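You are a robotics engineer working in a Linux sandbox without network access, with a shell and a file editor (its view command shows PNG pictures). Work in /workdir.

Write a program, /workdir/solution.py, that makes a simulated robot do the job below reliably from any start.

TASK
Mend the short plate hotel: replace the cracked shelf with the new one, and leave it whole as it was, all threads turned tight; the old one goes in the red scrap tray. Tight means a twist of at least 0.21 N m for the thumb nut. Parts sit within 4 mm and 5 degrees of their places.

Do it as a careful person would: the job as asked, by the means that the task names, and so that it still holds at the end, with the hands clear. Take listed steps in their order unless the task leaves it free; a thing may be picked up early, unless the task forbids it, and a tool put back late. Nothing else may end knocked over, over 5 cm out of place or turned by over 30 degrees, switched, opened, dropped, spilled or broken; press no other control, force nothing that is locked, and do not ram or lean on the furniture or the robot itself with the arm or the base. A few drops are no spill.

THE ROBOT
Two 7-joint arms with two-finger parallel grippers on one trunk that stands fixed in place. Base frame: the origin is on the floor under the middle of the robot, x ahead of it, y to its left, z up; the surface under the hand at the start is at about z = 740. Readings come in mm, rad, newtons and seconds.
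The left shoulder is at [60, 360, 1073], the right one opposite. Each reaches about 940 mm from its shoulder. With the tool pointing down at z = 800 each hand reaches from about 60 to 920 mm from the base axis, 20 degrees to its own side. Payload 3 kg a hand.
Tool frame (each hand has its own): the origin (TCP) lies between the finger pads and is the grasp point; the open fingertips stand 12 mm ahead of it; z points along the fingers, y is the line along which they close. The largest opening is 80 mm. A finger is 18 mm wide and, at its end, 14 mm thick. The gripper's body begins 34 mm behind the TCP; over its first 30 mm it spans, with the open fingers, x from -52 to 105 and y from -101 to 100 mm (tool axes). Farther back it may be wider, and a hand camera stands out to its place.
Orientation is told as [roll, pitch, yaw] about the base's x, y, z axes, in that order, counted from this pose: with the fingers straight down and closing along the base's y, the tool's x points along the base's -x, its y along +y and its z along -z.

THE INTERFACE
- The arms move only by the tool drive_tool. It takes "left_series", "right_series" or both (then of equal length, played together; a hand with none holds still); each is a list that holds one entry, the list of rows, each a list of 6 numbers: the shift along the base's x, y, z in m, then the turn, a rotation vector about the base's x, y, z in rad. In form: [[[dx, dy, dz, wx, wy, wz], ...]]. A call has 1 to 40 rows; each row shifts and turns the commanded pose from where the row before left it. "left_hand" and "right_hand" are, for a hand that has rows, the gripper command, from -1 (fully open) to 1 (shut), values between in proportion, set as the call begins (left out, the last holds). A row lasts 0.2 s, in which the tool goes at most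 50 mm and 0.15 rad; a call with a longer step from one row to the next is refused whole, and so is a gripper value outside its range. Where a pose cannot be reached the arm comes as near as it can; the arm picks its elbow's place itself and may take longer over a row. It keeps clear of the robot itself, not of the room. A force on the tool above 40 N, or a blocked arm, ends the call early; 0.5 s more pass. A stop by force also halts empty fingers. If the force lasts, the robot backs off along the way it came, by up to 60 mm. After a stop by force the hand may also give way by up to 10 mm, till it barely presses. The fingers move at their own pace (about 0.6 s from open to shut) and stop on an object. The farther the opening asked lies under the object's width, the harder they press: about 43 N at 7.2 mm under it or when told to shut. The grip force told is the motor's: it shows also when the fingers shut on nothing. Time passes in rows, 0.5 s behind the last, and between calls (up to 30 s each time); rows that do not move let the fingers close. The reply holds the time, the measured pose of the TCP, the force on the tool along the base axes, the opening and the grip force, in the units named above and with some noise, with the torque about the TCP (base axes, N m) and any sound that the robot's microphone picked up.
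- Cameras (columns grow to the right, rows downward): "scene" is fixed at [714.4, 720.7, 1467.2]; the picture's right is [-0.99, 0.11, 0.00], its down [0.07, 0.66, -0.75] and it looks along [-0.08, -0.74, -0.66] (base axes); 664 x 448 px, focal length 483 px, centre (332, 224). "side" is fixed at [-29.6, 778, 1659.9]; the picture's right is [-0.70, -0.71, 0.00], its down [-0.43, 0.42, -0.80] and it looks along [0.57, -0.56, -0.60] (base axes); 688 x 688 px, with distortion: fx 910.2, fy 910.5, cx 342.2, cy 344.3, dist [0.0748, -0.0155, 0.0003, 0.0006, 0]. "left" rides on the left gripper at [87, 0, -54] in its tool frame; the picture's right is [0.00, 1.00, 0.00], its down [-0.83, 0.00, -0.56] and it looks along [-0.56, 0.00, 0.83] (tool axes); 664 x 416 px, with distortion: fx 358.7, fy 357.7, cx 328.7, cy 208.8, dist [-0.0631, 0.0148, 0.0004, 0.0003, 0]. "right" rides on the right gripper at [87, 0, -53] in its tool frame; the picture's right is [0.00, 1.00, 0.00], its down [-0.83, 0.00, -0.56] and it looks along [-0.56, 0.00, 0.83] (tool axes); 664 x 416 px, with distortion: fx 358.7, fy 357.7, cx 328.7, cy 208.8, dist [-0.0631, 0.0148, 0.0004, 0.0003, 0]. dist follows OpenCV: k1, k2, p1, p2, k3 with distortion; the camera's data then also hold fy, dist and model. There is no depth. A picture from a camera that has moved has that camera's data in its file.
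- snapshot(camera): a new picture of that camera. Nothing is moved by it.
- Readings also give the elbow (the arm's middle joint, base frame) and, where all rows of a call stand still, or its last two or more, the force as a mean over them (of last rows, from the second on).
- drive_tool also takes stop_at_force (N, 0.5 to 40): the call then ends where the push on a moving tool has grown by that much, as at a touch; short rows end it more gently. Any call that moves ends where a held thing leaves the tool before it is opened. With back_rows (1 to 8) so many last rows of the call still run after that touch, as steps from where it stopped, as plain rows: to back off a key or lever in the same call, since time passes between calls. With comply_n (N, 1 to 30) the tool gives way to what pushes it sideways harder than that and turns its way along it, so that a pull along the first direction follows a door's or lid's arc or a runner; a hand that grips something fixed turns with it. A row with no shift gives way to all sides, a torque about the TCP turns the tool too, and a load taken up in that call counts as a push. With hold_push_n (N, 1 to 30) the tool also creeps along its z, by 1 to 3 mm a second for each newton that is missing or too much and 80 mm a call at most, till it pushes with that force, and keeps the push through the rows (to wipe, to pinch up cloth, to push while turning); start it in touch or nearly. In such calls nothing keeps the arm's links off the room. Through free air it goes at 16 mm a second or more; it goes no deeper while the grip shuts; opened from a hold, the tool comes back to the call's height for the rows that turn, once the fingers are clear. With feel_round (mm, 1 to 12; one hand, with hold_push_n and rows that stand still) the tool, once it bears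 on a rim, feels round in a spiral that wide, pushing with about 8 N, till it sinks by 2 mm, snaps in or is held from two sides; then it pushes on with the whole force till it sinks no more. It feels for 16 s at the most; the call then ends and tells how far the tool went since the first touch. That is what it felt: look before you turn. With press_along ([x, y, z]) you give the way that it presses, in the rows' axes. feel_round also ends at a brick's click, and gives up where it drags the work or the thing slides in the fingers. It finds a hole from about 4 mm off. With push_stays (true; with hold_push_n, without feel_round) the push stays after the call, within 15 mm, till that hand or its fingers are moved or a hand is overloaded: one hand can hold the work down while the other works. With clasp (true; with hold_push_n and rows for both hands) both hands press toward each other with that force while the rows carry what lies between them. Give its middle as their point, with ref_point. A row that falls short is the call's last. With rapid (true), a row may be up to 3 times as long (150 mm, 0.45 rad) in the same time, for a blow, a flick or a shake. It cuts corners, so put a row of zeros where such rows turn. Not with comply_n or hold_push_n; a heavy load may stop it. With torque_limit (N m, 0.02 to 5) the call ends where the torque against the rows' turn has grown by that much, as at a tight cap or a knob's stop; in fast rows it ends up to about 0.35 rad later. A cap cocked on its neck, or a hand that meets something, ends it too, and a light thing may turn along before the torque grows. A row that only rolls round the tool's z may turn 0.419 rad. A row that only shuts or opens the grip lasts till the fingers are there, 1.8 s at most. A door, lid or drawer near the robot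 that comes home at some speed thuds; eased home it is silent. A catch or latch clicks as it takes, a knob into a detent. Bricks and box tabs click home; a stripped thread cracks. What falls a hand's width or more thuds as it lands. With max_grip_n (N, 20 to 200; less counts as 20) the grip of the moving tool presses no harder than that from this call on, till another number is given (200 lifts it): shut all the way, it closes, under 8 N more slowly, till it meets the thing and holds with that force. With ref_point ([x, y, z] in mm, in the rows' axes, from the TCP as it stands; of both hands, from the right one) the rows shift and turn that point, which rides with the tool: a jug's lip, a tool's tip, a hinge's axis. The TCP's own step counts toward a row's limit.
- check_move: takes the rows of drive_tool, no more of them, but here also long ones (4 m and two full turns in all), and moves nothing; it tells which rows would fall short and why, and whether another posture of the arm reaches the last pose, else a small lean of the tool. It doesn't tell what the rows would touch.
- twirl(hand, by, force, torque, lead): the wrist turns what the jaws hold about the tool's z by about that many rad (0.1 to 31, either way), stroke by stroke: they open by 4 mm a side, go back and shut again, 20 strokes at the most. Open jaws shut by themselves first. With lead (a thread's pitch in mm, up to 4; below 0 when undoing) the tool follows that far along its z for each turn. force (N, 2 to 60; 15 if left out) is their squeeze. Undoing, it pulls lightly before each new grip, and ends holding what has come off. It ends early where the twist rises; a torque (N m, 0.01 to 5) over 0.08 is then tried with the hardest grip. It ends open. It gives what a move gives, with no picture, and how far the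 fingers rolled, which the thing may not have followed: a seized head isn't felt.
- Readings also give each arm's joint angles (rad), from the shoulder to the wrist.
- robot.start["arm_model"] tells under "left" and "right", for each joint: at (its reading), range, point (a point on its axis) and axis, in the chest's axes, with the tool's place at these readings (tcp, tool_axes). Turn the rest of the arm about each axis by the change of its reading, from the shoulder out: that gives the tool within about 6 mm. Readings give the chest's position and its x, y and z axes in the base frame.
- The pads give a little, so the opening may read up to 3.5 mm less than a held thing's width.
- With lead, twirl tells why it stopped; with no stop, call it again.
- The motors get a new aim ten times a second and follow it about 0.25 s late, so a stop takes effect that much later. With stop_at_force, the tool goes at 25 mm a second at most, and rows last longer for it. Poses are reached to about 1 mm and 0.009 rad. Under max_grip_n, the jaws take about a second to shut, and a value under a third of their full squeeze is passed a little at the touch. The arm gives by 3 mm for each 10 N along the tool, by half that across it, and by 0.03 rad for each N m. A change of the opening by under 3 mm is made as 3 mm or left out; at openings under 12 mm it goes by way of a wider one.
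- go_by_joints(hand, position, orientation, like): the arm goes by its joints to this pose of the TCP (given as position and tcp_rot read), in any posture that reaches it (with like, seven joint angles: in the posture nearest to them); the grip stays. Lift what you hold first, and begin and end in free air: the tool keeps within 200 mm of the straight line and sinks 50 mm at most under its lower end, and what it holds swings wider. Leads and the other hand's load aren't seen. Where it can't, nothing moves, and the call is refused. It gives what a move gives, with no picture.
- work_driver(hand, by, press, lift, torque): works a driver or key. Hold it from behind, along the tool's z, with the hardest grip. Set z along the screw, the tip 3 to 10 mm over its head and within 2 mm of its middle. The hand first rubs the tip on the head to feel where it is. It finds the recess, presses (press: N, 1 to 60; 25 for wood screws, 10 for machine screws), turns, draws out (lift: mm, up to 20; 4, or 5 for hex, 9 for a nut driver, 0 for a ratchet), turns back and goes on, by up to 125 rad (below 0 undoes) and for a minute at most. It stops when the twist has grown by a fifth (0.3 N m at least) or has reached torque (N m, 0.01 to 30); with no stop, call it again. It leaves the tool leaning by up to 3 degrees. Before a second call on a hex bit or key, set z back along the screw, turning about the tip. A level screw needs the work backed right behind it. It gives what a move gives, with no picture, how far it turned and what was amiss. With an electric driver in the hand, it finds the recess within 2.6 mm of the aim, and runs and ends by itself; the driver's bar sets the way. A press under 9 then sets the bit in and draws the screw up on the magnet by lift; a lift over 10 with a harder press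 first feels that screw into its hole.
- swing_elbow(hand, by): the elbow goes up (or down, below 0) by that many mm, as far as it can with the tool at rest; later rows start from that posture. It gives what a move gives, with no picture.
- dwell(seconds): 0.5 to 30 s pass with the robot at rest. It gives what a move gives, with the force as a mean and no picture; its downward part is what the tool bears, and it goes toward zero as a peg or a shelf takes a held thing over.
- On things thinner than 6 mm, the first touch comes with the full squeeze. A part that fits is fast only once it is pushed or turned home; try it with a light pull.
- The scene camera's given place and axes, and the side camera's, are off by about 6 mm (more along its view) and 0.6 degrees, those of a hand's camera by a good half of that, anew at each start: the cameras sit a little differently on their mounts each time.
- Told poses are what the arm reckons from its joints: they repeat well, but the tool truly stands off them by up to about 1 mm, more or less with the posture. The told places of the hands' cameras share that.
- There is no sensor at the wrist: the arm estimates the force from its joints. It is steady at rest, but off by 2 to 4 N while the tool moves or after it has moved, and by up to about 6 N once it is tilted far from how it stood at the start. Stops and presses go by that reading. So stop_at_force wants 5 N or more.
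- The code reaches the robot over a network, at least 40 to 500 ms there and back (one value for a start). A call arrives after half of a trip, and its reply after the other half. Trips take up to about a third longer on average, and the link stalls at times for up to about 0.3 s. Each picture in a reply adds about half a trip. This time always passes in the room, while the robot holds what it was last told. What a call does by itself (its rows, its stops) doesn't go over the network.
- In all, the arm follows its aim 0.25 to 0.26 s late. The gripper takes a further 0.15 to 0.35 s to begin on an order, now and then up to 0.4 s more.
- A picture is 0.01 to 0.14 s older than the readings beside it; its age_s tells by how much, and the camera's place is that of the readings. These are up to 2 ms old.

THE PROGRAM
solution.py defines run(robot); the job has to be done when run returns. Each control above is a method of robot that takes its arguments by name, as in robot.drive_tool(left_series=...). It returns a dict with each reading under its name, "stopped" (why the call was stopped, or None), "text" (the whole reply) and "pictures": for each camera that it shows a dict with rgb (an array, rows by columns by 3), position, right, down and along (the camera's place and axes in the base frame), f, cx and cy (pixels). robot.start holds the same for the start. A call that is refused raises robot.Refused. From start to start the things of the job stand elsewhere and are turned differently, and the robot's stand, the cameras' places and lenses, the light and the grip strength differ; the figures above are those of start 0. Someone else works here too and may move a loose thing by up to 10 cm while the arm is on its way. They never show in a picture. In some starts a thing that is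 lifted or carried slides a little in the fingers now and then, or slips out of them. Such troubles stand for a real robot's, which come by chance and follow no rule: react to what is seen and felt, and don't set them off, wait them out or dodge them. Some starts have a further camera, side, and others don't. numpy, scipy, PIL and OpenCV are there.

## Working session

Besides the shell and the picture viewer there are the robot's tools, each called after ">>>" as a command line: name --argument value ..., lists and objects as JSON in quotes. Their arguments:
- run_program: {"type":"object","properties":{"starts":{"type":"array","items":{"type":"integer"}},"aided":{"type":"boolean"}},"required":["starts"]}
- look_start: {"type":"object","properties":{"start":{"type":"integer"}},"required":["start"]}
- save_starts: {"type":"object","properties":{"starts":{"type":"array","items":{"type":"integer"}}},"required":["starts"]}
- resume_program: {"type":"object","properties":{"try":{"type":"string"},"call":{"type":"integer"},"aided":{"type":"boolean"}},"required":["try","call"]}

Start 0 reads:
time_s: 0.0
left_position: [615.5, 259.9, 1157.5]
left_tcp_rot: [0.0, 0.0, 0.0]
left_wrist_force: [0.0, 0.0, 0.0]
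left_moment: [0.0, 0.0, 0.0]
left_grip_width: 79.9
left_finger_force: 0.0
left_joint angles: [0.138, 0.007, 0.042, 1.836, 0.0, 1.299, 0.178]
left_elbow: [142.9, 345.1, 1388.0]
right_position: [459.7, -229.4, 1187.2]
right_tcp_rot: [0.0, 0.002, 0.0]
right_wrist_force: [0.0, 0.0, 0.0]
right_moment: [0.0, 0.0, 0.0]
right_grip_width: 79.9
right_finger_force: 0.1
right_joint angles: [0.169, -0.443, 0.12, 2.222, 0.052, 1.363, 0.267]
right_elbow: [-2.8, -361.0, 1394.0]
chest position: [0.1, -0.1, 1073.0]
chest axes: [[1.0, 0.0, 0.0], [0.0, 1.0, 0.0], [0.0, 0.0, 1.0]]
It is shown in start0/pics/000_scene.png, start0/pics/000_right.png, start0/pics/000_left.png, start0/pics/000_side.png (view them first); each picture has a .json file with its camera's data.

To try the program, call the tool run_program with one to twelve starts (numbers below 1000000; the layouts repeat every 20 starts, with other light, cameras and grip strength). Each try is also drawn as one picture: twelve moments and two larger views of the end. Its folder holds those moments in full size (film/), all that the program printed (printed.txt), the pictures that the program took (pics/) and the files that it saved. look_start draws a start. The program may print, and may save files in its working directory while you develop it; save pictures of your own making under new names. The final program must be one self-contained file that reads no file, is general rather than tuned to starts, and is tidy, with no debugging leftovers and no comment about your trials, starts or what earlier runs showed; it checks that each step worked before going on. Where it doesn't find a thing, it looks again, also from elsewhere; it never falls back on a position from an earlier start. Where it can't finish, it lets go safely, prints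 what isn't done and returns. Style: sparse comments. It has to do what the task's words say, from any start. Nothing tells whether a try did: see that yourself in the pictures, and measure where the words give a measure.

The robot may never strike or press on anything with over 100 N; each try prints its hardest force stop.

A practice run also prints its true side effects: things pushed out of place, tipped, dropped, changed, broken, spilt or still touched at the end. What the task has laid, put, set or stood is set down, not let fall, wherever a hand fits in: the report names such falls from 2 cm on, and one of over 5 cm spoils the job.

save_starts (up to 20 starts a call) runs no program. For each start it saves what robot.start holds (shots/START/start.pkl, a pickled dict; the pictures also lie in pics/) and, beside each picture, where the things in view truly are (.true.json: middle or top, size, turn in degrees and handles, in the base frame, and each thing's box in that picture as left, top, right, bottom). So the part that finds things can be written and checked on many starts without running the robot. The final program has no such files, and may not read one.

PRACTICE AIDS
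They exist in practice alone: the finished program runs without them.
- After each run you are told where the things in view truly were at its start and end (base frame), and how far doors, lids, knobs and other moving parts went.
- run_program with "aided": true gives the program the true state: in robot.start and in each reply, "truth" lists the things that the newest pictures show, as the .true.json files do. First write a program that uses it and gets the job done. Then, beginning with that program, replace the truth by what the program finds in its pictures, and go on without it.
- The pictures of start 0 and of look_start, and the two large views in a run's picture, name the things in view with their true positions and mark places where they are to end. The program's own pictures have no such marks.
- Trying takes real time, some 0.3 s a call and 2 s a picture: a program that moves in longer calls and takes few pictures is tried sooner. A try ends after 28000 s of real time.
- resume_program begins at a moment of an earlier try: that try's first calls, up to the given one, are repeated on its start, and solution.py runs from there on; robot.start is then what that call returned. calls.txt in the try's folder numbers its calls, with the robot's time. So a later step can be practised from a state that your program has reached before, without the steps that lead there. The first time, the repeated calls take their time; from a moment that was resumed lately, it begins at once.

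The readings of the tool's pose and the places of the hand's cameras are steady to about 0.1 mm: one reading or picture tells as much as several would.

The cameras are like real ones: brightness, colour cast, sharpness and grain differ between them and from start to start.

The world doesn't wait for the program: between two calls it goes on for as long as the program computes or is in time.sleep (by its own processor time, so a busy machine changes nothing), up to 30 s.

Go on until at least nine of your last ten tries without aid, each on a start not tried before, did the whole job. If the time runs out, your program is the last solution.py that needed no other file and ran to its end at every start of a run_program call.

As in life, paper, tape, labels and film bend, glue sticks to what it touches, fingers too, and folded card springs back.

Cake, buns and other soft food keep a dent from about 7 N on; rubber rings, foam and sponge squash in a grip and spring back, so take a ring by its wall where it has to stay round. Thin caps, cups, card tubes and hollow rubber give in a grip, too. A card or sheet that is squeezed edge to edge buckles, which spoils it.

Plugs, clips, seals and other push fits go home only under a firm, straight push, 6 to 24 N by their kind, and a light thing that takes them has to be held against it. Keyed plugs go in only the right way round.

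```bash
cd /workdir; ls -laR . | head -50; cat start0/pics/*.json; nproc; free -g; python3 -V
```

```text
.:
total 16
drwxr-xr-x  4 agent agent 4096 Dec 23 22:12 .
drwxr-xr-x 22 root  root  4096 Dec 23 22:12 ..
drwxr-xr-x  2 agent agent 4096 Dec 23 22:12 pics
drwxr-xr-x  3 agent agent 4096 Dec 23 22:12 start0

./pics:
total 8
drwxr-xr-x 2 agent agent 4096 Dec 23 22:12 .
drwxr-xr-x 4 agent agent 4096 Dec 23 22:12 ..

./start0:
total 12
drwxr-xr-x 3 agent agent 4096 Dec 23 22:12 .
drwxr-xr-x 4 agent agent 4096 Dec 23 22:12 ..
drwxr-xr-x 2 agent agent 4096 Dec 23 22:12 pics

./start0/pics:
total 1672
drwxr-xr-x 2 agent agent   4096 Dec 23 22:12 .
drwxr-xr-x 3 agent agent   4096 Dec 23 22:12 ..
-rw-r--r-- 1 agent agent    271 Jan  1  1970 000_left.json
-rw-r--r-- 1 agent agent 344150 Jan  1  1970 000_left.png
-rw-r--r-- 1 agent agent    270 Jan  1  1970 000_right.json
-rw-r--r-- 1 agent agent 295898 Jan  1  1970 000_right.png
-rw-r--r-- 1 agent agent    195 Jan  1  1970 000_scene.json
-rw-r--r-- 1 agent agent 370480 Jan  1  1970 000_scene.png
-rw-r--r-- 1 agent agent    275 Jan  1  1970 000_side.json
-rw-r--r-- 1 agent agent 666640 Jan  1  1970 000_side.png
{"position": [528.4, 260.0, 1211.0], "right": [-0.0012, 1.0, 0.0021], "down": [0.8259, -0.0002, 0.5639], "along": [0.5639, 0.0024, -0.8259], "f": 358.7, "cx": 328.7, "cy": 208.8, "fy": 357.7, "dist": [-0.0631, 0.0148, 0.0004, 0.0003, 0], "model": "radial", "age_s": 0.04}{"position": [373.4, -229.2, 1241.3], "right": [-0.0014, 1.0, 0.0014], "down": [0.8264, 0.0004, 0.563], "along": [0.563, 0.0019, -0.8264], "f": 358.7, "cx": 328.7, "cy": 208.8, "fy": 357.7, "dist": [-0.0631, 0.0148, 0.0004, 0.0003, 0], "model": "radial", "age_s": 0.028}{"position": [714.4, 720.7, 1467.2], "right": [-0.9936, 0.1127, 0.0], "down": [0.0746,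 0.6575, -0.7498], "along": [-0.0845, -0.745, -0.6617], "f": 483.2, "cx": 332.0, "cy": 224.0, "age_s": 0.053}{"position": [-29.6, 778.0, 1659.9], "right": [-0.7004, -0.7137, 0.0], "down": [-0.4264, 0.4185, -0.8019], "along": [0.5723, -0.5617, -0.5975], "f": 910.2, "cx": 342.2, "cy": 344.3, "fy": 910.5, "dist": [0.0748, -0.0155, 0.0003, 0.0006, 0], "model": "radial", "age_s": 0.044}2
               total        used        free      shared  buff/cache   available
Mem:               3           0           3           0           0           3
Swap:              0           0           0
Python 3.13.15
```

View /workdir/start0/pics/000_scene.png

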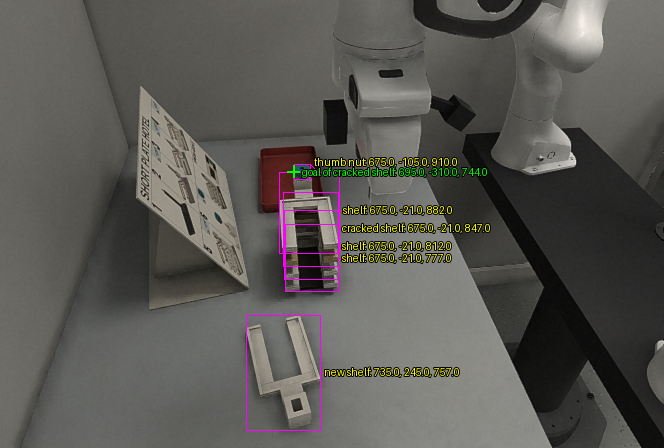

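View /workdir/start0/pics/000_right.png

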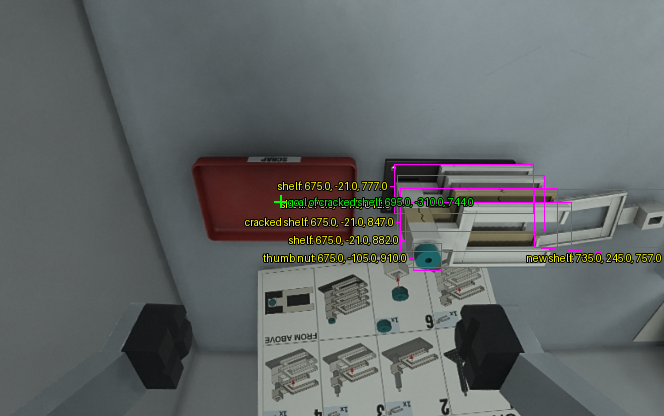

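View /workdir/start0/pics/000_left.png

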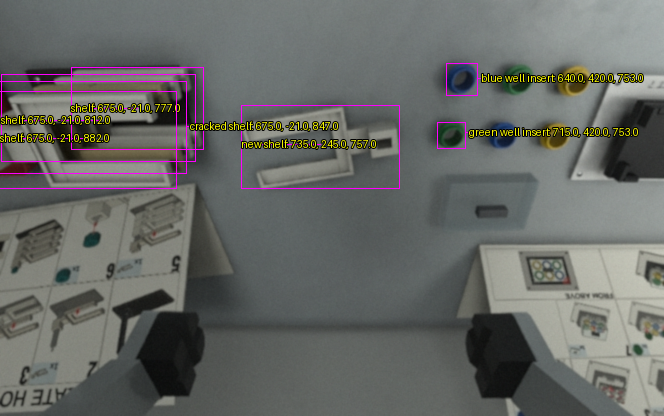

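View /workdir/start0/pics/000_side.png

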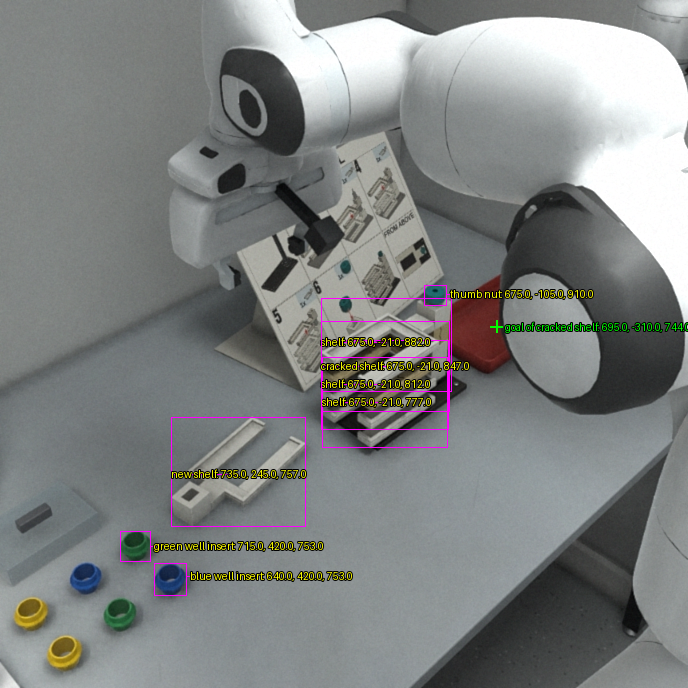

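>>> save_starts --starts '[0,1,2,3,4,5,6,7,8,9,10,11,12,13,14,15,16,17,18,19]'

```text
shots/0: start.pkl, pics/000_scene.true.json, pics/000_right.true.json, pics/000_left.true.json, pics/000_side.true.json
shots/1: start.pkl, pics/000_scene.true.json, pics/000_right.true.json, pics/000_left.true.json, pics/000_side.true.json
shots/2: start.pkl, pics/000_scene.true.json, pics/000_right.true.json, pics/000_left.true.json, pics/000_side.true.json
shots/3: start.pkl, pics/000_scene.true.json, pics/000_right.true.json, pics/000_left.true.json, pics/000_side.true.json
shots/4: start.pkl, pics/000_scene.true.json, pics/000_right.true.json, pics/000_left.true.json, pics/000_side.true.json
shots/5: start.pkl, pics/000_scene.true.json, pics/000_right.true.json, pics/000_left.true.json, pics/000_side.true.json
shots/6: start.pkl, pics/000_scene.true.json, pics/000_right.true.json, pics/000_left.true.json, pics/000_side.true.json
shots/7: start.pkl, pics/000_scene.true.json, pics/000_right.true.json, pics/000_left.true.json, pics/000_side.true.json
shots/8: start.pkl, pics/000_scene.true.json, pics/000_right.true.json, pics/000_left.true.json, pics/000_side.true.json
shots/9: start.pkl, pics/000_scene.true.json, pics/000_right.true.json, pics/000_left.true.json, pics/000_side.true.json
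shots/10: start.pkl, pics/000_scene.true.json, pics/000_right.true.json, pics/000_left.true.json, pics/000_side.true.json
shots/11: start.pkl, pics/000_scene.true.json, pics/000_right.true.json, pics/000_left.true.json, pics/000_side.true.json
shots/12: start.pkl, pics/000_scene.true.json, pics/000_right.true.json, pics/000_left.true.json, pics/000_side.true.json
shots/13: start.pkl, pics/000_scene.true.json, pics/000_right.true.json, pics/000_left.true.json, pics/000_side.true.json
shots/14: start.pkl, pics/000_scene.true.json, pics/000_right.true.json, pics/000_left.true.json, pics/000_side.true.json
shots/15: start.pkl, pics/000_scene.true.json, pics/000_right.true.json, pics/000_left.true.json, pics/000_side.true.json
shots/16: start.pkl, pics/000_scene.true.json, pics/000_right.true.json, pics/000_left.true.json, pics/000_side.true.json
shots/17: start.pkl, pics/000_scene.true.json, pics/000_right.true.json, pics/000_left.true.json, pics/000_side.true.json
shots/18: start.pkl, pics/000_scene.true.json, pics/000_right.true.json, pics/000_left.true.json, pics/000_side.true.json
shots/19: start.pkl, pics/000_scene.true.json, pics/000_right.true.json, pics/000_left.true.json, pics/000_side.true.json
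```

```bash
cd /workdir; ls -R shots/0; for f in shots/0/pics/*.true.json; do echo $f; cat $f; echo; done; python3 -c "
import pickle
d=pickle.load(open('shots/0/start.pkl','rb'))
for k,v in d.items():
    if k=='pictures':
        for c,p in v.items(): print(c,{a:(b.shape if a=='rgb' else b) for a,b in p.items()})
    else: print(k,repr(v))
"; pip list 2>/dev/null
```

```text
shots/0:
pics
start.pkl

shots/0/pics:
000_left.json
000_left.png
000_left.true.json
000_right.json
000_right.png
000_right.true.json
000_scene.json
000_scene.png
000_scene.true.json
000_side.json
000_side.png
000_side.true.json
shots/0/pics/000_left.true.json
{"time_s": 0.0, "things": [{"name": "shelf", "centre": [675.0, -21.0, 777.0], "size": [204.0, 102.0, 35.0], "yaw": -90.0, "tilt": 0, "foot_top_z": [760.0, 795.0], "box": [71, 67, 203, 149]}, {"name": "shelf", "centre": [675.0, -21.0, 812.0], "size": [204.0, 102.0, 35.0], "yaw": -90.0, "tilt": 0, "foot_top_z": [794.0, 830.0], "box": [1, 74, 195, 161]}, {"name": "new shelf", "centre": [735.0, 245.0, 757.0], "size": [204.0, 102.0, 35.0], "yaw": 100.0, "tilt": 0, "foot_top_z": [740.0, 775.0], "box": [241, 105, 399, 188]}, {"name": "shelf", "centre": [675.0, -21.0, 882.0], "size": [204.0, 102.0, 35.0], "yaw": -90.0, "tilt": 0, "foot_top_z": [864.0, 900.0], "box": [-10, 91, 176, 188]}, {"name": "thumb nut", "centre": [675.0, -105.0, 910.0], "size": [32.0, 32.0, 19.0], "yaw": -90.0, "tilt": 0, "foot_top_z": [900.0, 919.0]}, {"name": "cracked shelf", "centre": [675.0, -21.0, 847.0], "size": [204.0, 102.0, 35.0], "yaw": -90.0, "tilt": 0, "foot_top_z": [829.0, 865.0], "box": [-10, 81, 186, 173]}, {"name": "scrap", "top": [695.0, -310.0, 744.0], "size": [244.0, 144.0], "yaw": -90.0}, {"name": "blue well insert", "centre": [640.0, 420.0, 753.0], "size":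 [38.0, 36.0, 26.0], "yaw": -90.0, "tilt": 0, "foot_top_z": [740.0, 766.0], "box": [446, 63, 477, 95]}, {"name": "green well insert", "centre": [715.0, 420.0, 753.0], "size": [38.0, 36.0, 26.0], "yaw": -90.0, "tilt": 0, "foot_top_z": [740.0, 766.0], "box": [437, 122, 465, 148]}]}
shots/0/pics/000_right.true.json
{"time_s": 0.0, "things": [{"name": "shelf", "centre": [675.0, -21.0, 777.0], "size": [204.0, 102.0, 35.0], "yaw": -90.0, "tilt": 0, "foot_top_z": [760.0, 795.0], "box": [394, 164, 533, 213]}, {"name": "shelf", "centre": [675.0, -21.0, 812.0], "size": [204.0, 102.0, 35.0], "yaw": -90.0, "tilt": 0, "foot_top_z": [794.0, 830.0], "box": [397, 175, 544, 231]}, {"name": "new shelf", "centre": [735.0, 245.0, 757.0], "size": [204.0, 102.0, 35.0], "yaw": 100.0, "tilt": 0, "foot_top_z": [740.0, 775.0], "box": [534, 189, 668, 247]}, {"name": "shelf", "centre": [675.0, -21.0, 882.0], "size": [204.0, 102.0, 35.0], "yaw": -90.0, "tilt": 0, "foot_top_z": [864.0, 900.0], "box": [405, 202, 571, 267]}, {"name": "thumb nut", "centre": [675.0, -105.0, 910.0], "size": [32.0, 32.0, 19.0], "yaw": -90.0, "tilt": 0, "foot_top_z": [900.0, 919.0], "box": [413, 243, 441, 270]}, {"name": "cracked shelf", "centre": [675.0, -21.0, 847.0], "size": [204.0, 102.0, 35.0], "yaw": -90.0, "tilt": 0, "foot_top_z": [829.0, 865.0], "box": [400, 188, 557, 251]}, {"name": "scrap", "top": [695.0, -310.0, 744.0], "size": [244.0, 144.0], "yaw": -90.0}, {"name": "blue well insert", "centre": [640.0, 420.0, 753.0], "size": [38.0, 36.0, 26.0], "yaw": -90.0, "tilt": 0, "foot_top_z": [740.0, 766.0]}, {"name": "green well insert", "centre": [715.0, 420.0, 753.0], "size": [38.0, 36.0, 26.0], "yaw": -90.0, "tilt": 0, "foot_top_z": [740.0, 766.0]}]}
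shots/0/pics/000_scene.true.json
{"time_s": 0.0, "things": [{"name": "shelf", "centre": [675.0, -21.0, 777.0], "size": [204.0, 102.0, 35.0], "yaw": -90.0, "tilt": 0, "foot_top_z": [760.0, 795.0], "box": [285, 224, 338, 291]}, {"name": "shelf", "centre": [675.0, -21.0, 812.0], "size": [204.0, 102.0, 35.0], "yaw": -90.0, "tilt": 0, "foot_top_z": [794.0, 830.0], "box": [284, 210, 338, 279]}, {"name": "new shelf", "centre": [735.0, 245.0, 757.0], "size": [204.0, 102.0, 35.0], "yaw": 100.0, "tilt": 0, "foot_top_z": [740.0, 775.0], "box": [246, 315, 320, 430]}, {"name": "shelf", "centre": [675.0, -21.0, 882.0], "size": [204.0, 102.0, 35.0], "yaw": -90.0, "tilt": 0, "foot_top_z": [864.0, 900.0], "box": [279, 172, 339, 253]}, {"name": "thumb nut", "centre": [675.0, -105.0, 910.0], "size": [32.0, 32.0, 19.0], "yaw": -90.0, "tilt": 0, "foot_top_z": [900.0, 919.0], "box": [294, 164, 310, 179]}, {"name": "cracked shelf", "centre": [675.0, -21.0, 847.0], "size": [204.0, 102.0, 35.0], "yaw": -90.0, "tilt": 0, "foot_top_z": [829.0, 865.0], "box": [283, 192, 338, 266]}, {"name": "scrap", "top": [695.0, -310.0, 744.0], "size": [244.0, 144.0], "yaw": -90.0}, {"name": "blue well insert", "centre": [640.0, 420.0, 753.0], "size": [38.0, 36.0, 26.0], "yaw": -90.0, "tilt": 0, "foot_top_z": [740.0, 766.0]}, {"name": "green well insert", "centre": [715.0, 420.0, 753.0], "size": [38.0, 36.0, 26.0], "yaw": -90.0, "tilt": 0, "foot_top_z": [740.0, 766.0]}]}
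shots/0/pics/000_side.true.json
{"time_s": 0.0, "things": [{"name": "shelf", "centre": [675.0, -21.0, 777.0], "size": [204.0, 102.0, 35.0], "yaw": -90.0, "tilt": 0, "foot_top_z": [760.0, 795.0], "box": [322, 357, 447, 447]}, {"name": "shelf", "centre": [675.0, -21.0, 812.0], "size": [204.0, 102.0, 35.0], "yaw": -90.0, "tilt": 0, "foot_top_z": [794.0, 830.0], "box": [321, 340, 448, 429]}, {"name": "new shelf", "centre": [735.0, 245.0, 757.0], "size": [204.0, 102.0, 35.0], "yaw": 100.0, "tilt": 0, "foot_top_z": [740.0, 775.0], "box": [171, 417, 305, 526]}, {"name": "shelf", "centre": [675.0, -21.0, 882.0], "size": [204.0, 102.0, 35.0], "yaw": -90.0, "tilt": 0, "foot_top_z": [864.0, 900.0], "box": [321, 298, 451, 391]}, {"name": "thumb nut", "centre": [675.0, -105.0, 910.0], "size": [32.0, 32.0, 19.0], "yaw": -90.0, "tilt": 0, "foot_top_z": [900.0, 919.0], "box": [424, 285, 446, 305]}, {"name": "cracked shelf", "centre": [675.0, -21.0, 847.0], "size": [204.0, 102.0, 35.0], "yaw": -90.0, "tilt": 0, "foot_top_z": [829.0, 865.0], "box": [321, 321, 449, 411]}, {"name": "scrap", "top": [695.0, -310.0, 744.0], "size": [244.0, 144.0], "yaw": -90.0}, {"name": "blue well insert", "centre": [640.0, 420.0, 753.0], "size": [38.0, 36.0, 26.0], "yaw": -90.0, "tilt": 0, "foot_top_z": [740.0, 766.0], "box": [154, 563, 186, 595]}, {"name": "green well insert", "centre": [715.0, 420.0, 753.0], "size": [38.0, 36.0, 26.0], "yaw": -90.0, "tilt": 0, "foot_top_z": [740.0, 766.0], "box": [120, 531, 150, 561]}]}
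stopped None
text 'time_s: 0.0\nleft_position: [615.5, 259.9, 1157.5]\nleft_tcp_rot: [0.0, 0.0, 0.0]\nleft_wrist_force: [0.0, 0.0, 0.0]\nleft_moment: [0.0, 0.0, 0.0]\nleft_grip_width: 79.9\nleft_finger_force: 0.0\nleft_joint angles: [0.138, 0.007, 0.042, 1.836, 0.0, 1.299, 0.178]\nleft_elbow: [142.9, 345.1, 1388.0]\nright_position: [459.7, -229.4, 1187.2]\nright_tcp_rot: [0.0, 0.002, 0.0]\nright_wrist_force: [0.0, 0.0, 0.0]\nright_moment: [0.0, 0.0, 0.0]\nright_grip_width: 79.9\nright_finger_force: 0.1\nright_joint angles: [0.169, -0.443, 0.12, 2.222, 0.052, 1.363, 0.267]\nright_elbow: [-2.8, -361.0, 1394.0]\nchest position: [0.1, -0.1, 1073.0]\nchest axes: [[1.0, 0.0, 0.0], [0.0, 1.0, 0.0], [0.0, 0.0, 1.0]]'
time_s 0.0
left_position [615.5, 259.9, 1157.5]
left_tcp_rot [0.0, 0.0, 0.0]
left_wrist_force [0.0, 0.0, 0.0]
left_moment [0.0, 0.0, 0.0]
left_grip_width 79.9
left_finger_force 0.0
left_joint angles [0.138, 0.007, 0.042, 1.836, 0.0, 1.299, 0.178]
left_elbow [142.9, 345.1, 1388.0]
right_position [459.7, -229.4, 1187.2]
right_tcp_rot [0.0, 0.002, 0.0]
right_wrist_force [0.0, 0.0, 0.0]
right_moment [0.0, 0.0, 0.0]
right_grip_width 79.9
right_finger_force 0.1
right_joint angles [0.169, -0.443, 0.12, 2.222, 0.052, 1.363, 0.267]
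right_elbow [-2.8, -361.0, 1394.0]
chest position [0.1, -0.1, 1073.0]
chest axes [[1.0, 0.0, 0.0], [0.0, 1.0, 0.0], [0.0, 0.0, 1.0]]
scene {'position': array([ 714.4,  720.7, 1467.2]), 'right': array([-0.9936,  0.1127,  0.    ]), 'down': array([ 0.0746,  0.6575, -0.7498]), 'along': array([-0.0845, -0.745 , -0.6617]), 'f': 483.2, 'cx': 332.0, 'cy': 224.0, 'age_s': 0.053, 'rgb': (448, 664, 3)}
right {'position': array([ 373.4, -229.2, 1241.3]), 'right': array([-0.0014,  1.    ,  0.0014]), 'down': array([8.264e-01, 4.000e-04, 5.630e-01]), 'along': array([ 0.563 ,  0.0019, -0.8264]), 'f': 358.7, 'cx': 328.7, 'cy': 208.8, 'fy': 357.7, 'dist': array([-0.0631,  0.0148,  0.0004,  0.0003,  0.    ]), 'model': 'radial', 'age_s': 0.028, 'rgb': (416, 664, 3)}
left {'position': array([ 528.4,  260. , 1211. ]), 'right': array([-0.0012,  1.    ,  0.0021]), 'down': array([ 8.259e-01, -2.000e-04,  5.639e-01]), 'along': array([ 0.5639,  0.0024, -0.8259]), 'f': 358.7, 'cx': 328.7, 'cy': 208.8, 'fy': 357.7, 'dist': array([-0.0631,  0.0148,  0.0004,  0.0003,  0.    ]), 'model': 'radial', 'age_s': 0.04, 'rgb': (416, 664, 3)}
side {'position': array([ -29.6,  778. , 1659.9]), 'right': array([-0.7004, -0.7137,  0.    ]), 'down': array([-0.4264,  0.4185, -0.8019]), 'along': array([ 0.5723, -0.5617, -0.5975]), 'f': 910.2, 'cx': 342.2, 'cy': 344.3, 'fy': 910.5, 'dist': array([ 0.0748, -0.0155,  0.0003,  0.0006,  0.    ]), 'model': 'radial', 'age_s': 0.044, 'rgb': (688, 688, 3)}
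arm_model {'left': {'at': [0.13753, 0.00681, 0.04136, 1.83661, -0.00035, 1.29852, 0.17872], 'range': [[-2.86234, 2.86234], [-1.72788, 1.72788], [-2.86234, 2.86234], [0.10472, 3.03687], [-2.86234, 2.86234], [-0.57596, 3.12414], [-3.64774, 2.07694]], 'point': [[60.0, 360.0, 0.0], [60.0, 360.0, 0.0], [62.1, 359.7, 316.0], [143.3, 345.0, 315.4], [529.1, 275.3, 291.5], [529.1, 275.3, 291.5], [615.7, 259.6, 184.5]], 'axis': [[0.0, 0.0, -1.0], [0.1371, 0.9906, 0.0], [-0.0067, 0.0009, -1.0], [0.1779, 0.9841, -0.0003], [-0.9477, 0.1714, 0.2692], [0.178, 0.984, 0.0001], [0.0002, -0.0001, 1.0]], 'slides': [False, False, False, False, False, False, False], 'tcp': [615.6, 259.7, 84.5], 'tool_axes': [[-1.0, 0.0002, 0.0002], [0.0002, 1.0, 0.0001], [-0.0002, 0.0001, -1.0]]}, 'right': {'at': [0.17, -0.44384, 0.12008, 2.22128, 0.05236, 1.36275, 0.26756], 'range': [[-2.86234, 2.86234], [-1.72788, 1.72788], [-2.86234, 2.86234], [0.10472, 3.03687], [-2.86234, 2.86234], [-0.57596, 3.12414], [-3.64774, 2.07694]], 'point': [[60.0, -360.0, 0.0], [60.0, -360.0, 0.0], [-73.7, -383.0, 285.4], [-2.5, -360.7, 320.6], [375.1, -252.7, 321.4], [375.1, -252.7, 321.4], [459.8, -229.5, 214.3]], 'axis': [[0.0, 0.0, 1.0], [-0.1692, 0.9856, 0.0], [-0.4233, -0.0727, 0.9031], [-0.2746, 0.9602, -0.0514], [0.9434, 0.2587, -0.2077], [-0.2645, 0.9644, -0.0002], [-0.0011, -0.0004, -1.0]], 'slides': [False, False, False, False, False, False, False], 'tcp': [459.7, -229.5, 114.3], 'tool_axes': [[-1.0, -0.0001, 0.0011], [-0.0001, 1.0, -0.0004], [-0.0011, -0.0004, -1.0]]}}
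```

```bash
cd /workdir; python3 -c "
import pickle,json,glob
for s in range(20):
    d=pickle.load(open(f'shots/{s}/start.pkl','rb'))
    print('==',s,d['left_position'],d['left_tcp_rot'],d['right_position'],d['right_tcp_rot'],d['chest position'],d['chest axes'][0],[(c,p['rgb'].shape[:2],p['f']) for c,p in d['pictures'].items()], d['pictures']['scene']['position'])
    seen={}
    for f in glob.glob(f'shots/{s}/pics/*.true.json'):
        for t in json.load(open(f))['things']:
            seen[(t['name'],tuple(t.get('centre',t.get('top'))))]=t
    for k,t in sorted(seen.items()):
        print('   ',k,t['size'],t['yaw'])
"; python3 -c "
import cv2,scipy,numpy;print(cv2.__version__,scipy.__version__,numpy.__version__)"; which gcc g++ cc
```

```text
== 0 [615.5, 259.9, 1157.5] [0.0, 0.0, 0.0] [459.7, -229.4, 1187.2] [0.0, 0.002, 0.0] [0.1, -0.1, 1073.0] [1.0, 0.0, 0.0] [('scene', (448, 664), 483.2), ('right', (416, 664), 358.7), ('left', (416, 664), 358.7), ('side', (688, 688), 910.2)] [ 714.4  720.7 1467.2]
    ('blue well insert', (640.0, 420.0, 753.0)) [38.0, 36.0, 26.0] -90.0
    ('cracked shelf', (675.0, -21.0, 847.0)) [204.0, 102.0, 35.0] -90.0
    ('green well insert', (715.0, 420.0, 753.0)) [38.0, 36.0, 26.0] -90.0
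    ('new shelf', (735.0, 245.0, 757.0)) [204.0, 102.0, 35.0] 100.0
    ('scrap', (695.0, -310.0, 744.0)) [244.0, 144.0] -90.0
    ('shelf', (675.0, -21.0, 777.0)) [204.0, 102.0, 35.0] -90.0
    ('shelf', (675.0, -21.0, 812.0)) [204.0, 102.0, 35.0] -90.0
    ('shelf', (675.0, -21.0, 882.0)) [204.0, 102.0, 35.0] -90.0
    ('thumb nut', (675.0, -105.0, 910.0)) [32.0, 32.0, 19.0] -90.0
== 1 [521.5, 207.0, 1102.2] [0.0, 0.0, 0.0] [569.0, -260.6, 1202.7] [0.0, 0.0, 0.0] [0.0, -0.0, 1073.1] [1.0, 0.0, 0.0] [('scene', (448, 664), 615.4), ('right', (416, 664), 358.7), ('left', (416, 664), 358.7), ('side', (688, 688), 862.6)] [ 361.4  662.2 1922.3]
    ('cracked shelf', (775.0, -21.0, 847.0)) [204.0, 102.0, 35.0] -90.0
    ('new shelf', (728.0, 273.0, 757.0)) [204.0, 102.0, 35.0] 5.0
    ('scrap', (795.0, -310.0, 744.0)) [244.0, 144.0] -90.0
    ('shelf', (775.0, -21.0, 777.0)) [204.0, 102.0, 35.0] -90.0
    ('shelf', (775.0, -21.0, 812.0)) [204.0, 102.0, 35.0] -90.0
    ('shelf', (775.0, -21.0, 882.0)) [204.0, 102.0, 35.0] -90.0
    ('thumb nut', (775.0, -105.0, 910.0)) [32.0, 32.0, 19.0] -90.0
== 2 [584.6, 221.7, 1194.2] [0.0, 0.0, 0.0] [585.5, -345.4, 1179.3] [0.0, 0.0, -0.002] [0.0, -0.0, 1073.1] [1.0, 0.0, 0.0] [('scene', (448, 664), 444.5), ('right', (416, 664), 358.7), ('left', (416, 664), 358.7), ('side', (688, 688), 726.7)] [ 264.5  656.2 1424.6]
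    ('cracked shelf', (625.0, -21.0, 847.0)) [204.0, 102.0, 35.0] -90.0
    ('new shelf', (613.0, 220.0, 757.0)) [204.0, 102.0, 35.0] 82.0
    ('red scrap tray', (645.0, -310.0, 755.0)) [250.0, 150.0, 30.0] -90.0
    ('scrap', (645.0, -310.0, 744.0)) [244.0, 144.0] -90.0
    ('shelf', (625.0, -21.0, 777.0)) [204.0, 102.0, 35.0] -90.0
    ('shelf', (625.0, -21.0, 812.0)) [204.0, 102.0, 35.0] -90.0
    ('shelf', (625.0, -21.0, 882.0)) [204.0, 102.0, 35.0] -90.0
    ('thumb nut', (625.0, -105.0, 910.0)) [32.0, 32.0, 19.0] -90.0
== 3 [552.5, 38.6, 1103.3] [0.0, 0.0, 0.002] [502.4, -412.0, 1105.2] [0.0, 0.0, 0.002] [0.0, 0.0, 1072.9] [1.0, 0.0004, 0.0] [('scene', (448, 664), 516.5), ('right', (416, 664), 358.7), ('left', (416, 664), 358.7), ('side', (688, 688), 910.2)] [ 382.2  583.2 1488.3]
    ('cracked shelf', (575.0, -121.0, 847.0)) [204.0, 102.0, 35.0] -90.0
    ('new shelf', (530.0, 154.0, 757.0)) [204.0, 102.0, 35.0] 100.0
    ('red scrap tray', (595.0, -410.0, 755.0)) [250.0, 150.0, 30.0] -90.0
    ('scrap', (595.0, -410.0, 744.0)) [244.0, 144.0] -90.0
    ('shelf', (575.0, -121.0, 777.0)) [204.0, 102.0, 35.0] -90.0
    ('shelf', (575.0, -121.0, 812.0)) [204.0, 102.0, 35.0] -90.0
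    ('shelf', (575.0, -121.0, 882.0)) [204.0, 102.0, 35.0] -90.0
    ('thumb nut', (575.0, -205.0, 910.0)) [32.0, 32.0, 19.0] -90.0
== 4 [520.1, 221.8, 1124.4] [0.0, 0.0, -0.002] [536.5, -303.9, 1147.1] [0.0, 0.002, 0.0] [-0.2, -0.0, 1073.0] [1.0, 0.0, 0.0] [('scene', (448, 664), 615.4), ('right', (416, 664), 358.7), ('left', (416, 664), 358.7), ('side', (688, 688), 858.7)] [  63.4 1130.7 2058.3]
    ('blue well insert', (540.0, 420.0, 753.0)) [38.0, 36.0, 26.0] -90.0
    ('cracked shelf', (575.0, -21.0, 847.0)) [204.0, 102.0, 35.0] -90.0
    ('green well insert', (615.0, 420.0, 753.0)) [38.0, 36.0, 26.0] -90.0
    ('new shelf', (483.0, 268.0, 757.0)) [204.0, 102.0, 35.0] -144.0
    ('red scrap tray', (595.0, -310.0, 755.0)) [250.0, 150.0, 30.0] -90.0
    ('scrap', (595.0, -310.0, 744.0)) [244.0, 144.0] -90.0
    ('shelf', (575.0, -21.0, 777.0)) [204.0, 102.0, 35.0] -90.0
    ('shelf', (575.0, -21.0, 812.0)) [204.0, 102.0, 35.0] -90.0
    ('shelf', (575.0, -21.0, 882.0)) [204.0, 102.0, 35.0] -90.0
    ('thumb nut', (575.0, -105.0, 910.0)) [32.0, 32.0, 19.0] -90.0
== 5 [565.6, 237.1, 1110.2] [0.0, 0.0, 0.0] [604.6, -309.2, 1193.4] [0.0, 0.0, 0.0] [-0.2, 0.1, 1073.0] [1.0, 0.0, 0.0] [('scene', (448, 664), 615.4), ('right', (416, 664), 358.7), ('left', (416, 664), 358.7), ('side', (688, 688), 750.7)] [ 810.  1319.  1912.7]
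    ('blue well insert', (540.0, 420.0, 753.0)) [38.0, 36.0, 26.0] -90.0
    ('blue well insert', (615.0, 492.0, 753.0)) [38.0, 36.0, 26.0] -90.0
    ('cracked shelf', (575.0, -21.0, 847.0)) [204.0, 102.0, 35.0] -90.0
    ('green well insert', (540.0, 492.0, 753.0)) [38.0, 36.0, 26.0] -90.0
    ('green well insert', (615.0, 420.0, 753.0)) [38.0, 36.0, 26.0] -90.0
    ('leaflet', (795.0, -163.0, 873.0)) [420.0, 193.0, 265.0] -93.0
    ('new shelf', (597.0, 251.0, 757.0)) [204.0, 102.0, 35.0] 72.0
    ('red scrap tray', (595.0, -310.0, 755.0)) [250.0, 150.0, 30.0] -90.0
    ('scrap', (595.0, -310.0, 744.0)) [244.0, 144.0] -90.0
    ('shelf', (575.0, -21.0, 777.0)) [204.0, 102.0, 35.0] -90.0
    ('shelf', (575.0, -21.0, 812.0)) [204.0, 102.0, 35.0] -90.0
    ('shelf', (575.0, -21.0, 882.0)) [204.0, 102.0, 35.0] -90.0
    ('thumb nut', (575.0, -105.0, 910.0)) [32.0, 32.0, 19.0] -90.0
== 6 [674.0, 176.7, 1117.5] [0.0, 0.0, 0.002] [456.3, -260.1, 1165.5] [0.0, 0.0, 0.0] [-0.0, -0.0, 1073.1] [1.0, 0.0004, 0.0] [('scene', (448, 664), 615.4), ('right', (416, 664), 358.7), ('left', (416, 664), 358.7), ('side', (688, 688), 839.6)] [ 120.1  875.6 1573.8]
    ('cracked shelf', (575.0, -21.0, 847.0)) [204.0, 102.0, 35.0] -90.0
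    ('green well insert', (615.0, 420.0, 753.0)) [38.0, 36.0, 26.0] -90.0
    ('leaflet', (894.0, -38.0, 873.0)) [420.0, 193.0, 265.0] -94.0
    ('new shelf', (431.0, 169.0, 757.0)) [204.0, 102.0, 35.0] 178.0
    ('red scrap tray', (595.0, -310.0, 755.0)) [250.0, 150.0, 30.0] -90.0
    ('scrap', (595.0, -310.0, 744.0)) [244.0, 144.0] -90.0
    ('shelf', (575.0, -21.0, 777.0)) [204.0, 102.0, 35.0] -90.0
    ('shelf', (575.0, -21.0, 812.0)) [204.0, 102.0, 35.0] -90.0
    ('shelf', (575.0, -21.0, 882.0)) [204.0, 102.0, 35.0] -90.0
    ('thumb nut', (575.0, -105.0, 910.0)) [32.0, 32.0, 19.0] -90.0
== 7 [578.8, 175.7, 1199.7] [0.0, 0.0, 0.0] [505.7, -312.1, 1148.3] [-0.004, -0.002, 0.007] [0.1, -0.0, 1072.8] [1.0, 0.0, 0.0] [('scene', (448, 664), 615.4), ('right', (416, 664), 358.7), ('left', (416, 664), 358.7), ('side', (688, 688), 643.7)] [ 345.4  827.6 1719.5]
    ('cracked shelf', (575.0, -71.0, 847.0)) [204.0, 102.0, 35.0] -90.0
    ('new shelf', (576.0, 156.0, 757.0)) [204.0, 102.0, 35.0] 180.0
    ('red scrap tray', (595.0, -360.0, 755.0)) [250.0, 150.0, 30.0] -90.0
    ('scrap', (595.0, -360.0, 744.0)) [244.0, 144.0] -90.0
    ('shelf', (575.0, -71.0, 777.0)) [204.0, 102.0, 35.0] -90.0
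    ('shelf', (575.0, -71.0, 812.0)) [204.0, 102.0, 35.0] -90.0
    ('shelf', (575.0, -71.0, 882.0)) [204.0, 102.0, 35.0] -90.0
    ('thumb nut', (575.0, -155.0, 910.0)) [32.0, 32.0, 19.0] -90.0
== 8 [505.2, 103.2, 1156.6] [0.0, 0.002, 0.002] [522.1, -369.8, 1168.3] [0.0, 0.0, 0.002] [0.0, -0.1, 1073.0] [1.0, 0.0004, 0.0] [('scene', (448, 664), 530.8), ('right', (416, 664), 358.7), ('left', (416, 664), 358.7), ('side', (688, 688), 910.2)] [ 340.1  637.3 1436.6]
    ('cracked shelf', (575.0, -121.0, 847.0)) [204.0, 102.0, 35.0] -90.0
    ('new shelf', (610.0, 207.0, 757.0)) [204.0, 102.0, 35.0] -12.0
    ('red scrap tray', (595.0, -410.0, 755.0)) [250.0, 150.0, 30.0] -90.0
    ('scrap', (595.0, -410.0, 744.0)) [244.0, 144.0] -90.0
    ('shelf', (575.0, -121.0, 777.0)) [204.0, 102.0, 35.0] -90.0
    ('shelf', (575.0, -121.0, 812.0)) [204.0, 102.0, 35.0] -90.0
    ('shelf', (575.0, -121.0, 882.0)) [204.0, 102.0, 35.0] -90.0
    ('thumb nut', (575.0, -205.0, 910.0)) [32.0, 32.0, 19.0] -90.0
== 9 [539.8, 135.8, 1116.0] [-0.002, -0.001, -0.002] [550.6, -289.6, 1123.4] [0.0, 0.002, 0.002] [0.2, 0.0, 1073.1] [1.0, 0.0, 0.0] [('scene', (448, 664), 615.4), ('right', (416, 664), 358.7), ('left', (416, 664), 358.7), ('side', (688, 688), 797.9)] [ 784.3  627.8 1979.9]
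    ('cracked shelf', (575.0, -21.0, 847.0)) [204.0, 102.0, 35.0] -90.0
    ('leaflet', (815.0, -132.0, 873.0)) [420.0, 193.0, 265.0] -96.0
    ('new shelf', (588.0, 216.0, 757.0)) [204.0, 102.0, 35.0] -101.0
    ('red scrap tray', (595.0, -310.0, 755.0)) [250.0, 150.0, 30.0] -90.0
    ('scrap', (595.0, -310.0, 744.0)) [244.0, 144.0] -90.0
    ('shelf', (575.0, -21.0, 777.0)) [204.0, 102.0, 35.0] -90.0
    ('shelf', (575.0, -21.0, 812.0)) [204.0, 102.0, 35.0] -90.0
    ('shelf', (575.0, -21.0, 882.0)) [204.0, 102.0, 35.0] -90.0
    ('thumb nut', (575.0, -105.0, 910.0)) [32.0, 32.0, 19.0] -90.0
== 10 [641.9, 271.1, 1181.8] [0.0, 0.0, 0.0] [593.2, -256.6, 1174.3] [0.0, 0.0, 0.002] [0.0, 0.0, 1073.0] [1.0, 0.0004, 0.0] [('scene', (448, 664), 478.4), ('right', (416, 664), 358.7), ('left', (416, 664), 358.7), ('side', (688, 688), 910.2)] [ 856.2  436.5 1638.9]
    ('cracked shelf', (675.0, -21.0, 847.0)) [204.0, 102.0, 35.0] -90.0
    ('new shelf', (542.0, 167.0, 757.0)) [204.0, 102.0, 35.0] 9.0
    ('red scrap tray', (695.0, -310.0, 755.0)) [250.0, 150.0, 30.0] -90.0
    ('scrap', (695.0, -310.0, 744.0)) [244.0, 144.0] -90.0
    ('shelf', (675.0, -21.0, 777.0)) [204.0, 102.0, 35.0] -90.0
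    ('shelf', (675.0, -21.0, 812.0)) [204.0, 102.0, 35.0] -90.0
    ('shelf', (675.0, -20.0, 882.0)) [204.0, 102.0, 35.0] -90.0
    ('thumb nut', (675.0, -105.0, 910.0)) [32.0, 32.0, 19.0] -90.0
== 11 [527.3, 135.5, 1143.8] [0.0, 0.0, 0.0] [533.7, -279.8, 1191.3] [0.002, -0.002, 0.0] [-0.0, -0.1, 1072.9] [1.0, 0.0, 0.0] [('scene', (448, 664), 411.1), ('right', (416, 664), 358.7), ('left', (416, 664), 358.7), ('side', (688, 688), 875.2)] [ 111.3  578.3 1456.4]
    ('cracked shelf', (575.0, -21.0, 847.0)) [204.0, 102.0, 35.0] -90.0
    ('new shelf', (443.0, 220.0, 757.0)) [204.0, 102.0, 35.0] -155.0
    ('red scrap tray', (595.0, -310.0, 755.0)) [250.0, 150.0, 30.0] -90.0
    ('scrap', (595.0, -310.0, 744.0)) [244.0, 144.0] -90.0
    ('shelf', (575.0, -21.0, 777.0)) [204.0, 102.0, 35.0] -90.0
    ('shelf', (575.0, -21.0, 812.0)) [204.0, 102.0, 35.0] -90.0
    ('shelf', (575.0, -21.0, 882.0)) [204.0, 102.0, 35.0] -90.0
    ('thumb nut', (575.0, -105.0, 910.0)) [32.0, 32.0, 19.0] -90.0
== 12 [609.7, 146.6, 1173.7] [0.0, 0.0, 0.0] [465.1, -339.4, 1194.2] [0.0, 0.002, 0.0] [-0.1, 0.1, 1072.8] [1.0, 0.0, 0.0] [('scene', (448, 664), 615.4), ('right', (416, 664), 358.7), ('left', (416, 664), 358.7), ('side', (688, 688), 910.2)] [ 357.8  864.1 1630.1]
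    ('cracked shelf', (625.0, -71.0, 847.0)) [204.0, 102.0, 35.0] -90.0
    ('new shelf', (646.0, 158.0, 757.0)) [204.0, 102.0, 35.0] -7.0
    ('scrap', (645.0, -360.0, 744.0)) [244.0, 144.0] -90.0
    ('shelf', (625.0, -71.0, 777.0)) [204.0, 102.0, 35.0] -90.0
    ('shelf', (625.0, -71.0, 812.0)) [204.0, 102.0, 35.0] -90.0
    ('shelf', (625.0, -71.0, 882.0)) [204.0, 102.0, 35.0] -90.0
    ('thumb nut', (625.0, -155.0, 910.0)) [32.0, 32.0, 19.0] -90.0
== 13 [581.1, 204.7, 1101.9] [0.0, -0.002, -0.002] [643.2, -243.0, 1101.1] [0.0, 0.0, 0.0] [-0.0, 0.2, 1073.0] [1.0, 0.0004, 0.0] [('scene', (448, 664), 462.7), ('right', (416, 664), 358.7), ('left', (416, 664), 358.7), ('side', (688, 688), 841.3)] [ 752.5  632.9 1547.6]
    ('blue well insert', (640.0, 420.0, 753.0)) [38.0, 36.0, 26.0] -90.0
    ('cracked shelf', (675.0, -21.0, 847.0)) [204.0, 102.0, 35.0] -90.0
    ('green well insert', (715.0, 420.0, 753.0)) [38.0, 36.0, 26.0] -90.0
    ('new shelf', (788.0, 258.0, 757.0)) [204.0, 102.0, 35.0] -156.0
    ('red scrap tray', (695.0, -310.0, 755.0)) [250.0, 150.0, 30.0] -90.0
    ('scrap', (695.0, -310.0, 744.0)) [244.0, 144.0] -90.0
    ('shelf', (675.0, -21.0, 777.0)) [204.0, 102.0, 35.0] -90.0
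    ('shelf', (675.0, -21.0, 812.0)) [204.0, 102.0, 35.0] -90.0
    ('shelf', (675.0, -20.0, 882.0)) [204.0, 102.0, 35.0] -90.0
    ('thumb nut', (675.0, -105.0, 910.0)) [32.0, 32.0, 19.0] -90.0
== 14 [513.6, 226.5, 1197.6] [0.0, 0.0, 0.0] [626.0, -285.3, 1183.5] [0.0, 0.0, 0.0] [0.1, 0.1, 1072.9] [1.0, 0.0004, 0.0] [('scene', (448, 664), 615.4), ('right', (416, 664), 358.7), ('left', (416, 664), 358.7), ('side', (688, 688), 873.5)] [ -25.  1221.8 1790.4]
    ('cracked shelf', (675.0, -21.0, 847.0)) [204.0, 102.0, 35.0] -90.0
    ('new shelf', (729.0, 226.0, 757.0)) [204.0, 102.0, 35.0] 148.0
    ('red scrap tray', (695.0, -310.0, 755.0)) [250.0, 150.0, 30.0] -90.0
    ('scrap', (695.0, -310.0, 744.0)) [244.0, 144.0] -90.0
    ('shelf', (675.0, -21.0, 777.0)) [204.0, 102.0, 35.0] -90.0
    ('shelf', (675.0, -21.0, 812.0)) [204.0, 102.0, 35.0] -90.0
    ('shelf', (675.0, -20.0, 882.0)) [204.0, 102.0, 35.0] -90.0
    ('thumb nut', (675.0, -105.0, 910.0)) [32.0, 32.0, 19.0] -90.0
== 15 [635.1, 280.2, 1154.6] [0.002, -0.002, 0.0] [507.8, -254.3, 1139.0] [0.0, 0.0, 0.002] [0.1, -0.1, 1073.1] [1.0, 0.0004, 0.0] [('scene', (448, 664), 461.9), ('right', (416, 664), 358.7), ('left', (416, 664), 358.7), ('side', (688, 688), 910.2)] [ 886.   486.5 1682.3]
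    ('blue well insert', (640.0, 420.0, 753.0)) [38.0, 36.0, 26.0] -90.0
    ('cracked shelf', (675.0, -21.0, 847.0)) [204.0, 102.0, 35.0] -90.0
    ('green well insert', (715.0, 420.0, 753.0)) [38.0, 36.0, 26.0] -90.0
    ('new shelf', (663.0, 287.0, 757.0)) [204.0, 102.0, 35.0] 25.0
    ('red scrap tray', (695.0, -310.0, 755.0)) [250.0, 150.0, 30.0] -90.0
    ('scrap', (695.0, -310.0, 744.0)) [244.0, 144.0] -90.0
    ('shelf', (675.0, -21.0, 777.0)) [204.0, 102.0, 35.0] -90.0
    ('shelf', (675.0, -21.0, 812.0)) [204.0, 102.0, 35.0] -90.0
    ('shelf', (675.0, -20.0, 882.0)) [204.0, 102.0, 35.0] -90.0
    ('thumb nut', (675.0, -105.0, 910.0)) [32.0, 32.0, 19.0] -90.0
== 16 [655.9, 202.2, 1179.0] [0.0, 0.0, 0.0] [490.6, -299.3, 1124.0] [0.0, 0.0, 0.0] [0.1, 0.0, 1073.1] [1.0, 0.0, 0.0] [('scene', (448, 664), 615.4), ('right', (416, 664), 358.7), ('left', (416, 664), 358.7), ('side', (688, 688), 800.9)] [  95.1  796.  1754.3]
    ('cracked shelf', (575.0, -21.0, 847.0)) [204.0, 102.0, 35.0] -90.0
    ('new shelf', (393.0, 162.0, 757.0)) [204.0, 102.0, 35.0] -60.0
    ('red scrap tray', (595.0, -310.0, 755.0)) [250.0, 150.0, 30.0] -90.0
    ('scrap', (595.0, -310.0, 744.0)) [244.0, 144.0] -90.0
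    ('shelf', (575.0, -21.0, 777.0)) [204.0, 102.0, 35.0] -90.0
    ('shelf', (575.0, -21.0, 812.0)) [204.0, 102.0, 35.0] -90.0
    ('shelf', (575.0, -21.0, 882.0)) [204.0, 102.0, 35.0] -90.0
    ('thumb nut', (575.0, -105.0, 910.0)) [32.0, 32.0, 19.0] -90.0
== 17 [670.5, 185.5, 1130.8] [0.0, 0.0, 0.0] [507.4, -295.5, 1144.0] [0.0, 0.002, 0.002] [0.1, -0.2, 1073.0] [1.0, 0.0004, 0.0] [('scene', (448, 664), 509.4), ('right', (416, 664), 358.7), ('left', (416, 664), 358.7), ('side', (688, 688), 778.8)] [ 260.7  621.  1428.4]
    ('cracked shelf', (575.0, -21.0, 847.0)) [204.0, 102.0, 35.0] -90.0
    ('green well insert', (615.0, 420.0, 753.0)) [38.0, 36.0, 26.0] -90.0
    ('new shelf', (701.0, 205.0, 757.0)) [204.0, 102.0, 35.0] -92.0
    ('red scrap tray', (595.0, -310.0, 755.0)) [250.0, 150.0, 30.0] -90.0
    ('scrap', (595.0, -310.0, 744.0)) [244.0, 144.0] -90.0
    ('shelf', (575.0, -21.0, 777.0)) [204.0, 102.0, 35.0] -90.0
    ('shelf', (575.0, -21.0, 812.0)) [204.0, 102.0, 35.0] -90.0
    ('shelf', (575.0, -21.0, 882.0)) [204.0, 102.0, 35.0] -90.0
    ('thumb nut', (575.0, -105.0, 910.0)) [32.0, 32.0, 19.0] -90.0
== 18 [673.6, 166.2, 1109.9] [0.0, 0.0, 0.002] [467.3, -274.4, 1097.3] [0.0, 0.0, 0.0] [-0.2, 0.2, 1073.0] [1.0, 0.0004, 0.0] [('scene', (448, 664), 455.6), ('right', (416, 664), 358.7), ('left', (416, 664), 358.7), ('side', (688, 688), 689.7)] [ 189.7  658.3 1415.9]
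    ('blue well insert', (590.0, 420.0, 753.0)) [38.0, 36.0, 26.0] -90.0
    ('cracked shelf', (625.0, -21.0, 847.0)) [204.0, 102.0, 35.0] -90.0
    ('green well insert', (665.0, 420.0, 753.0)) [38.0, 36.0, 26.0] -90.0
    ('leaflet', (849.0, -118.0, 873.0)) [420.0, 193.0, 265.0] -90.0
    ('new shelf', (516.0, 239.0, 757.0)) [204.0, 102.0, 35.0] 43.0
    ('red scrap tray', (645.0, -310.0, 755.0)) [250.0, 150.0, 30.0] -90.0
    ('scrap', (645.0, -310.0, 744.0)) [244.0, 144.0] -90.0
    ('shelf', (625.0, -21.0, 777.0)) [204.0, 102.0, 35.0] -90.0
    ('shelf', (625.0, -21.0, 812.0)) [204.0, 102.0, 35.0] -90.0
    ('shelf', (625.0, -20.0, 882.0)) [204.0, 102.0, 35.0] -90.0
    ('thumb nut', (625.0, -105.0, 910.0)) [32.0, 32.0, 19.0] -90.0
== 19 [549.2, 158.8, 1164.8] [0.0, 0.0, 0.002] [458.1, -292.9, 1135.3] [0.0, 0.0, 0.0] [0.3, -0.0, 1072.9] [1.0, 0.0004, 0.0] [('scene', (448, 664), 561.8), ('right', (416, 664), 358.7), ('left', (416, 664), 358.7), ('side', (688, 688), 910.2)] [ 431.3  565.1 1452.1]
    ('cracked shelf', (625.0, -71.0, 847.0)) [204.0, 102.0, 35.0] -90.0
    ('new shelf', (640.0, 168.0, 757.0)) [204.0, 102.0, 35.0] -177.0
    ('red scrap tray', (645.0, -360.0, 755.0)) [250.0, 150.0, 30.0] -90.0
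    ('scrap', (645.0, -360.0, 744.0)) [244.0, 144.0] -90.0
    ('shelf', (625.0, -71.0, 777.0)) [204.0, 102.0, 35.0] -90.0
    ('shelf', (625.0, -71.0, 812.0)) [204.0, 102.0, 35.0] -90.0
    ('shelf', (625.0, -70.0, 882.0)) [204.0, 102.0, 35.0] -90.0
    ('thumb nut', (625.0, -155.0, 910.0)) [32.0, 32.0, 19.0] -90.0
4.12.0 1.16.1 2.3.5which: no gcc in (/usr/local/sbin:/usr/local/bin:/usr/sbin:/usr/bin:/sbin:/bin)
which: no g++ in (/usr/local/sbin:/usr/local/bin:/usr/sbin:/usr/bin:/sbin:/bin)
which: no cc in (/usr/local/sbin:/usr/local/bin:/usr/sbin:/usr/bin:/sbin:/bin)
```

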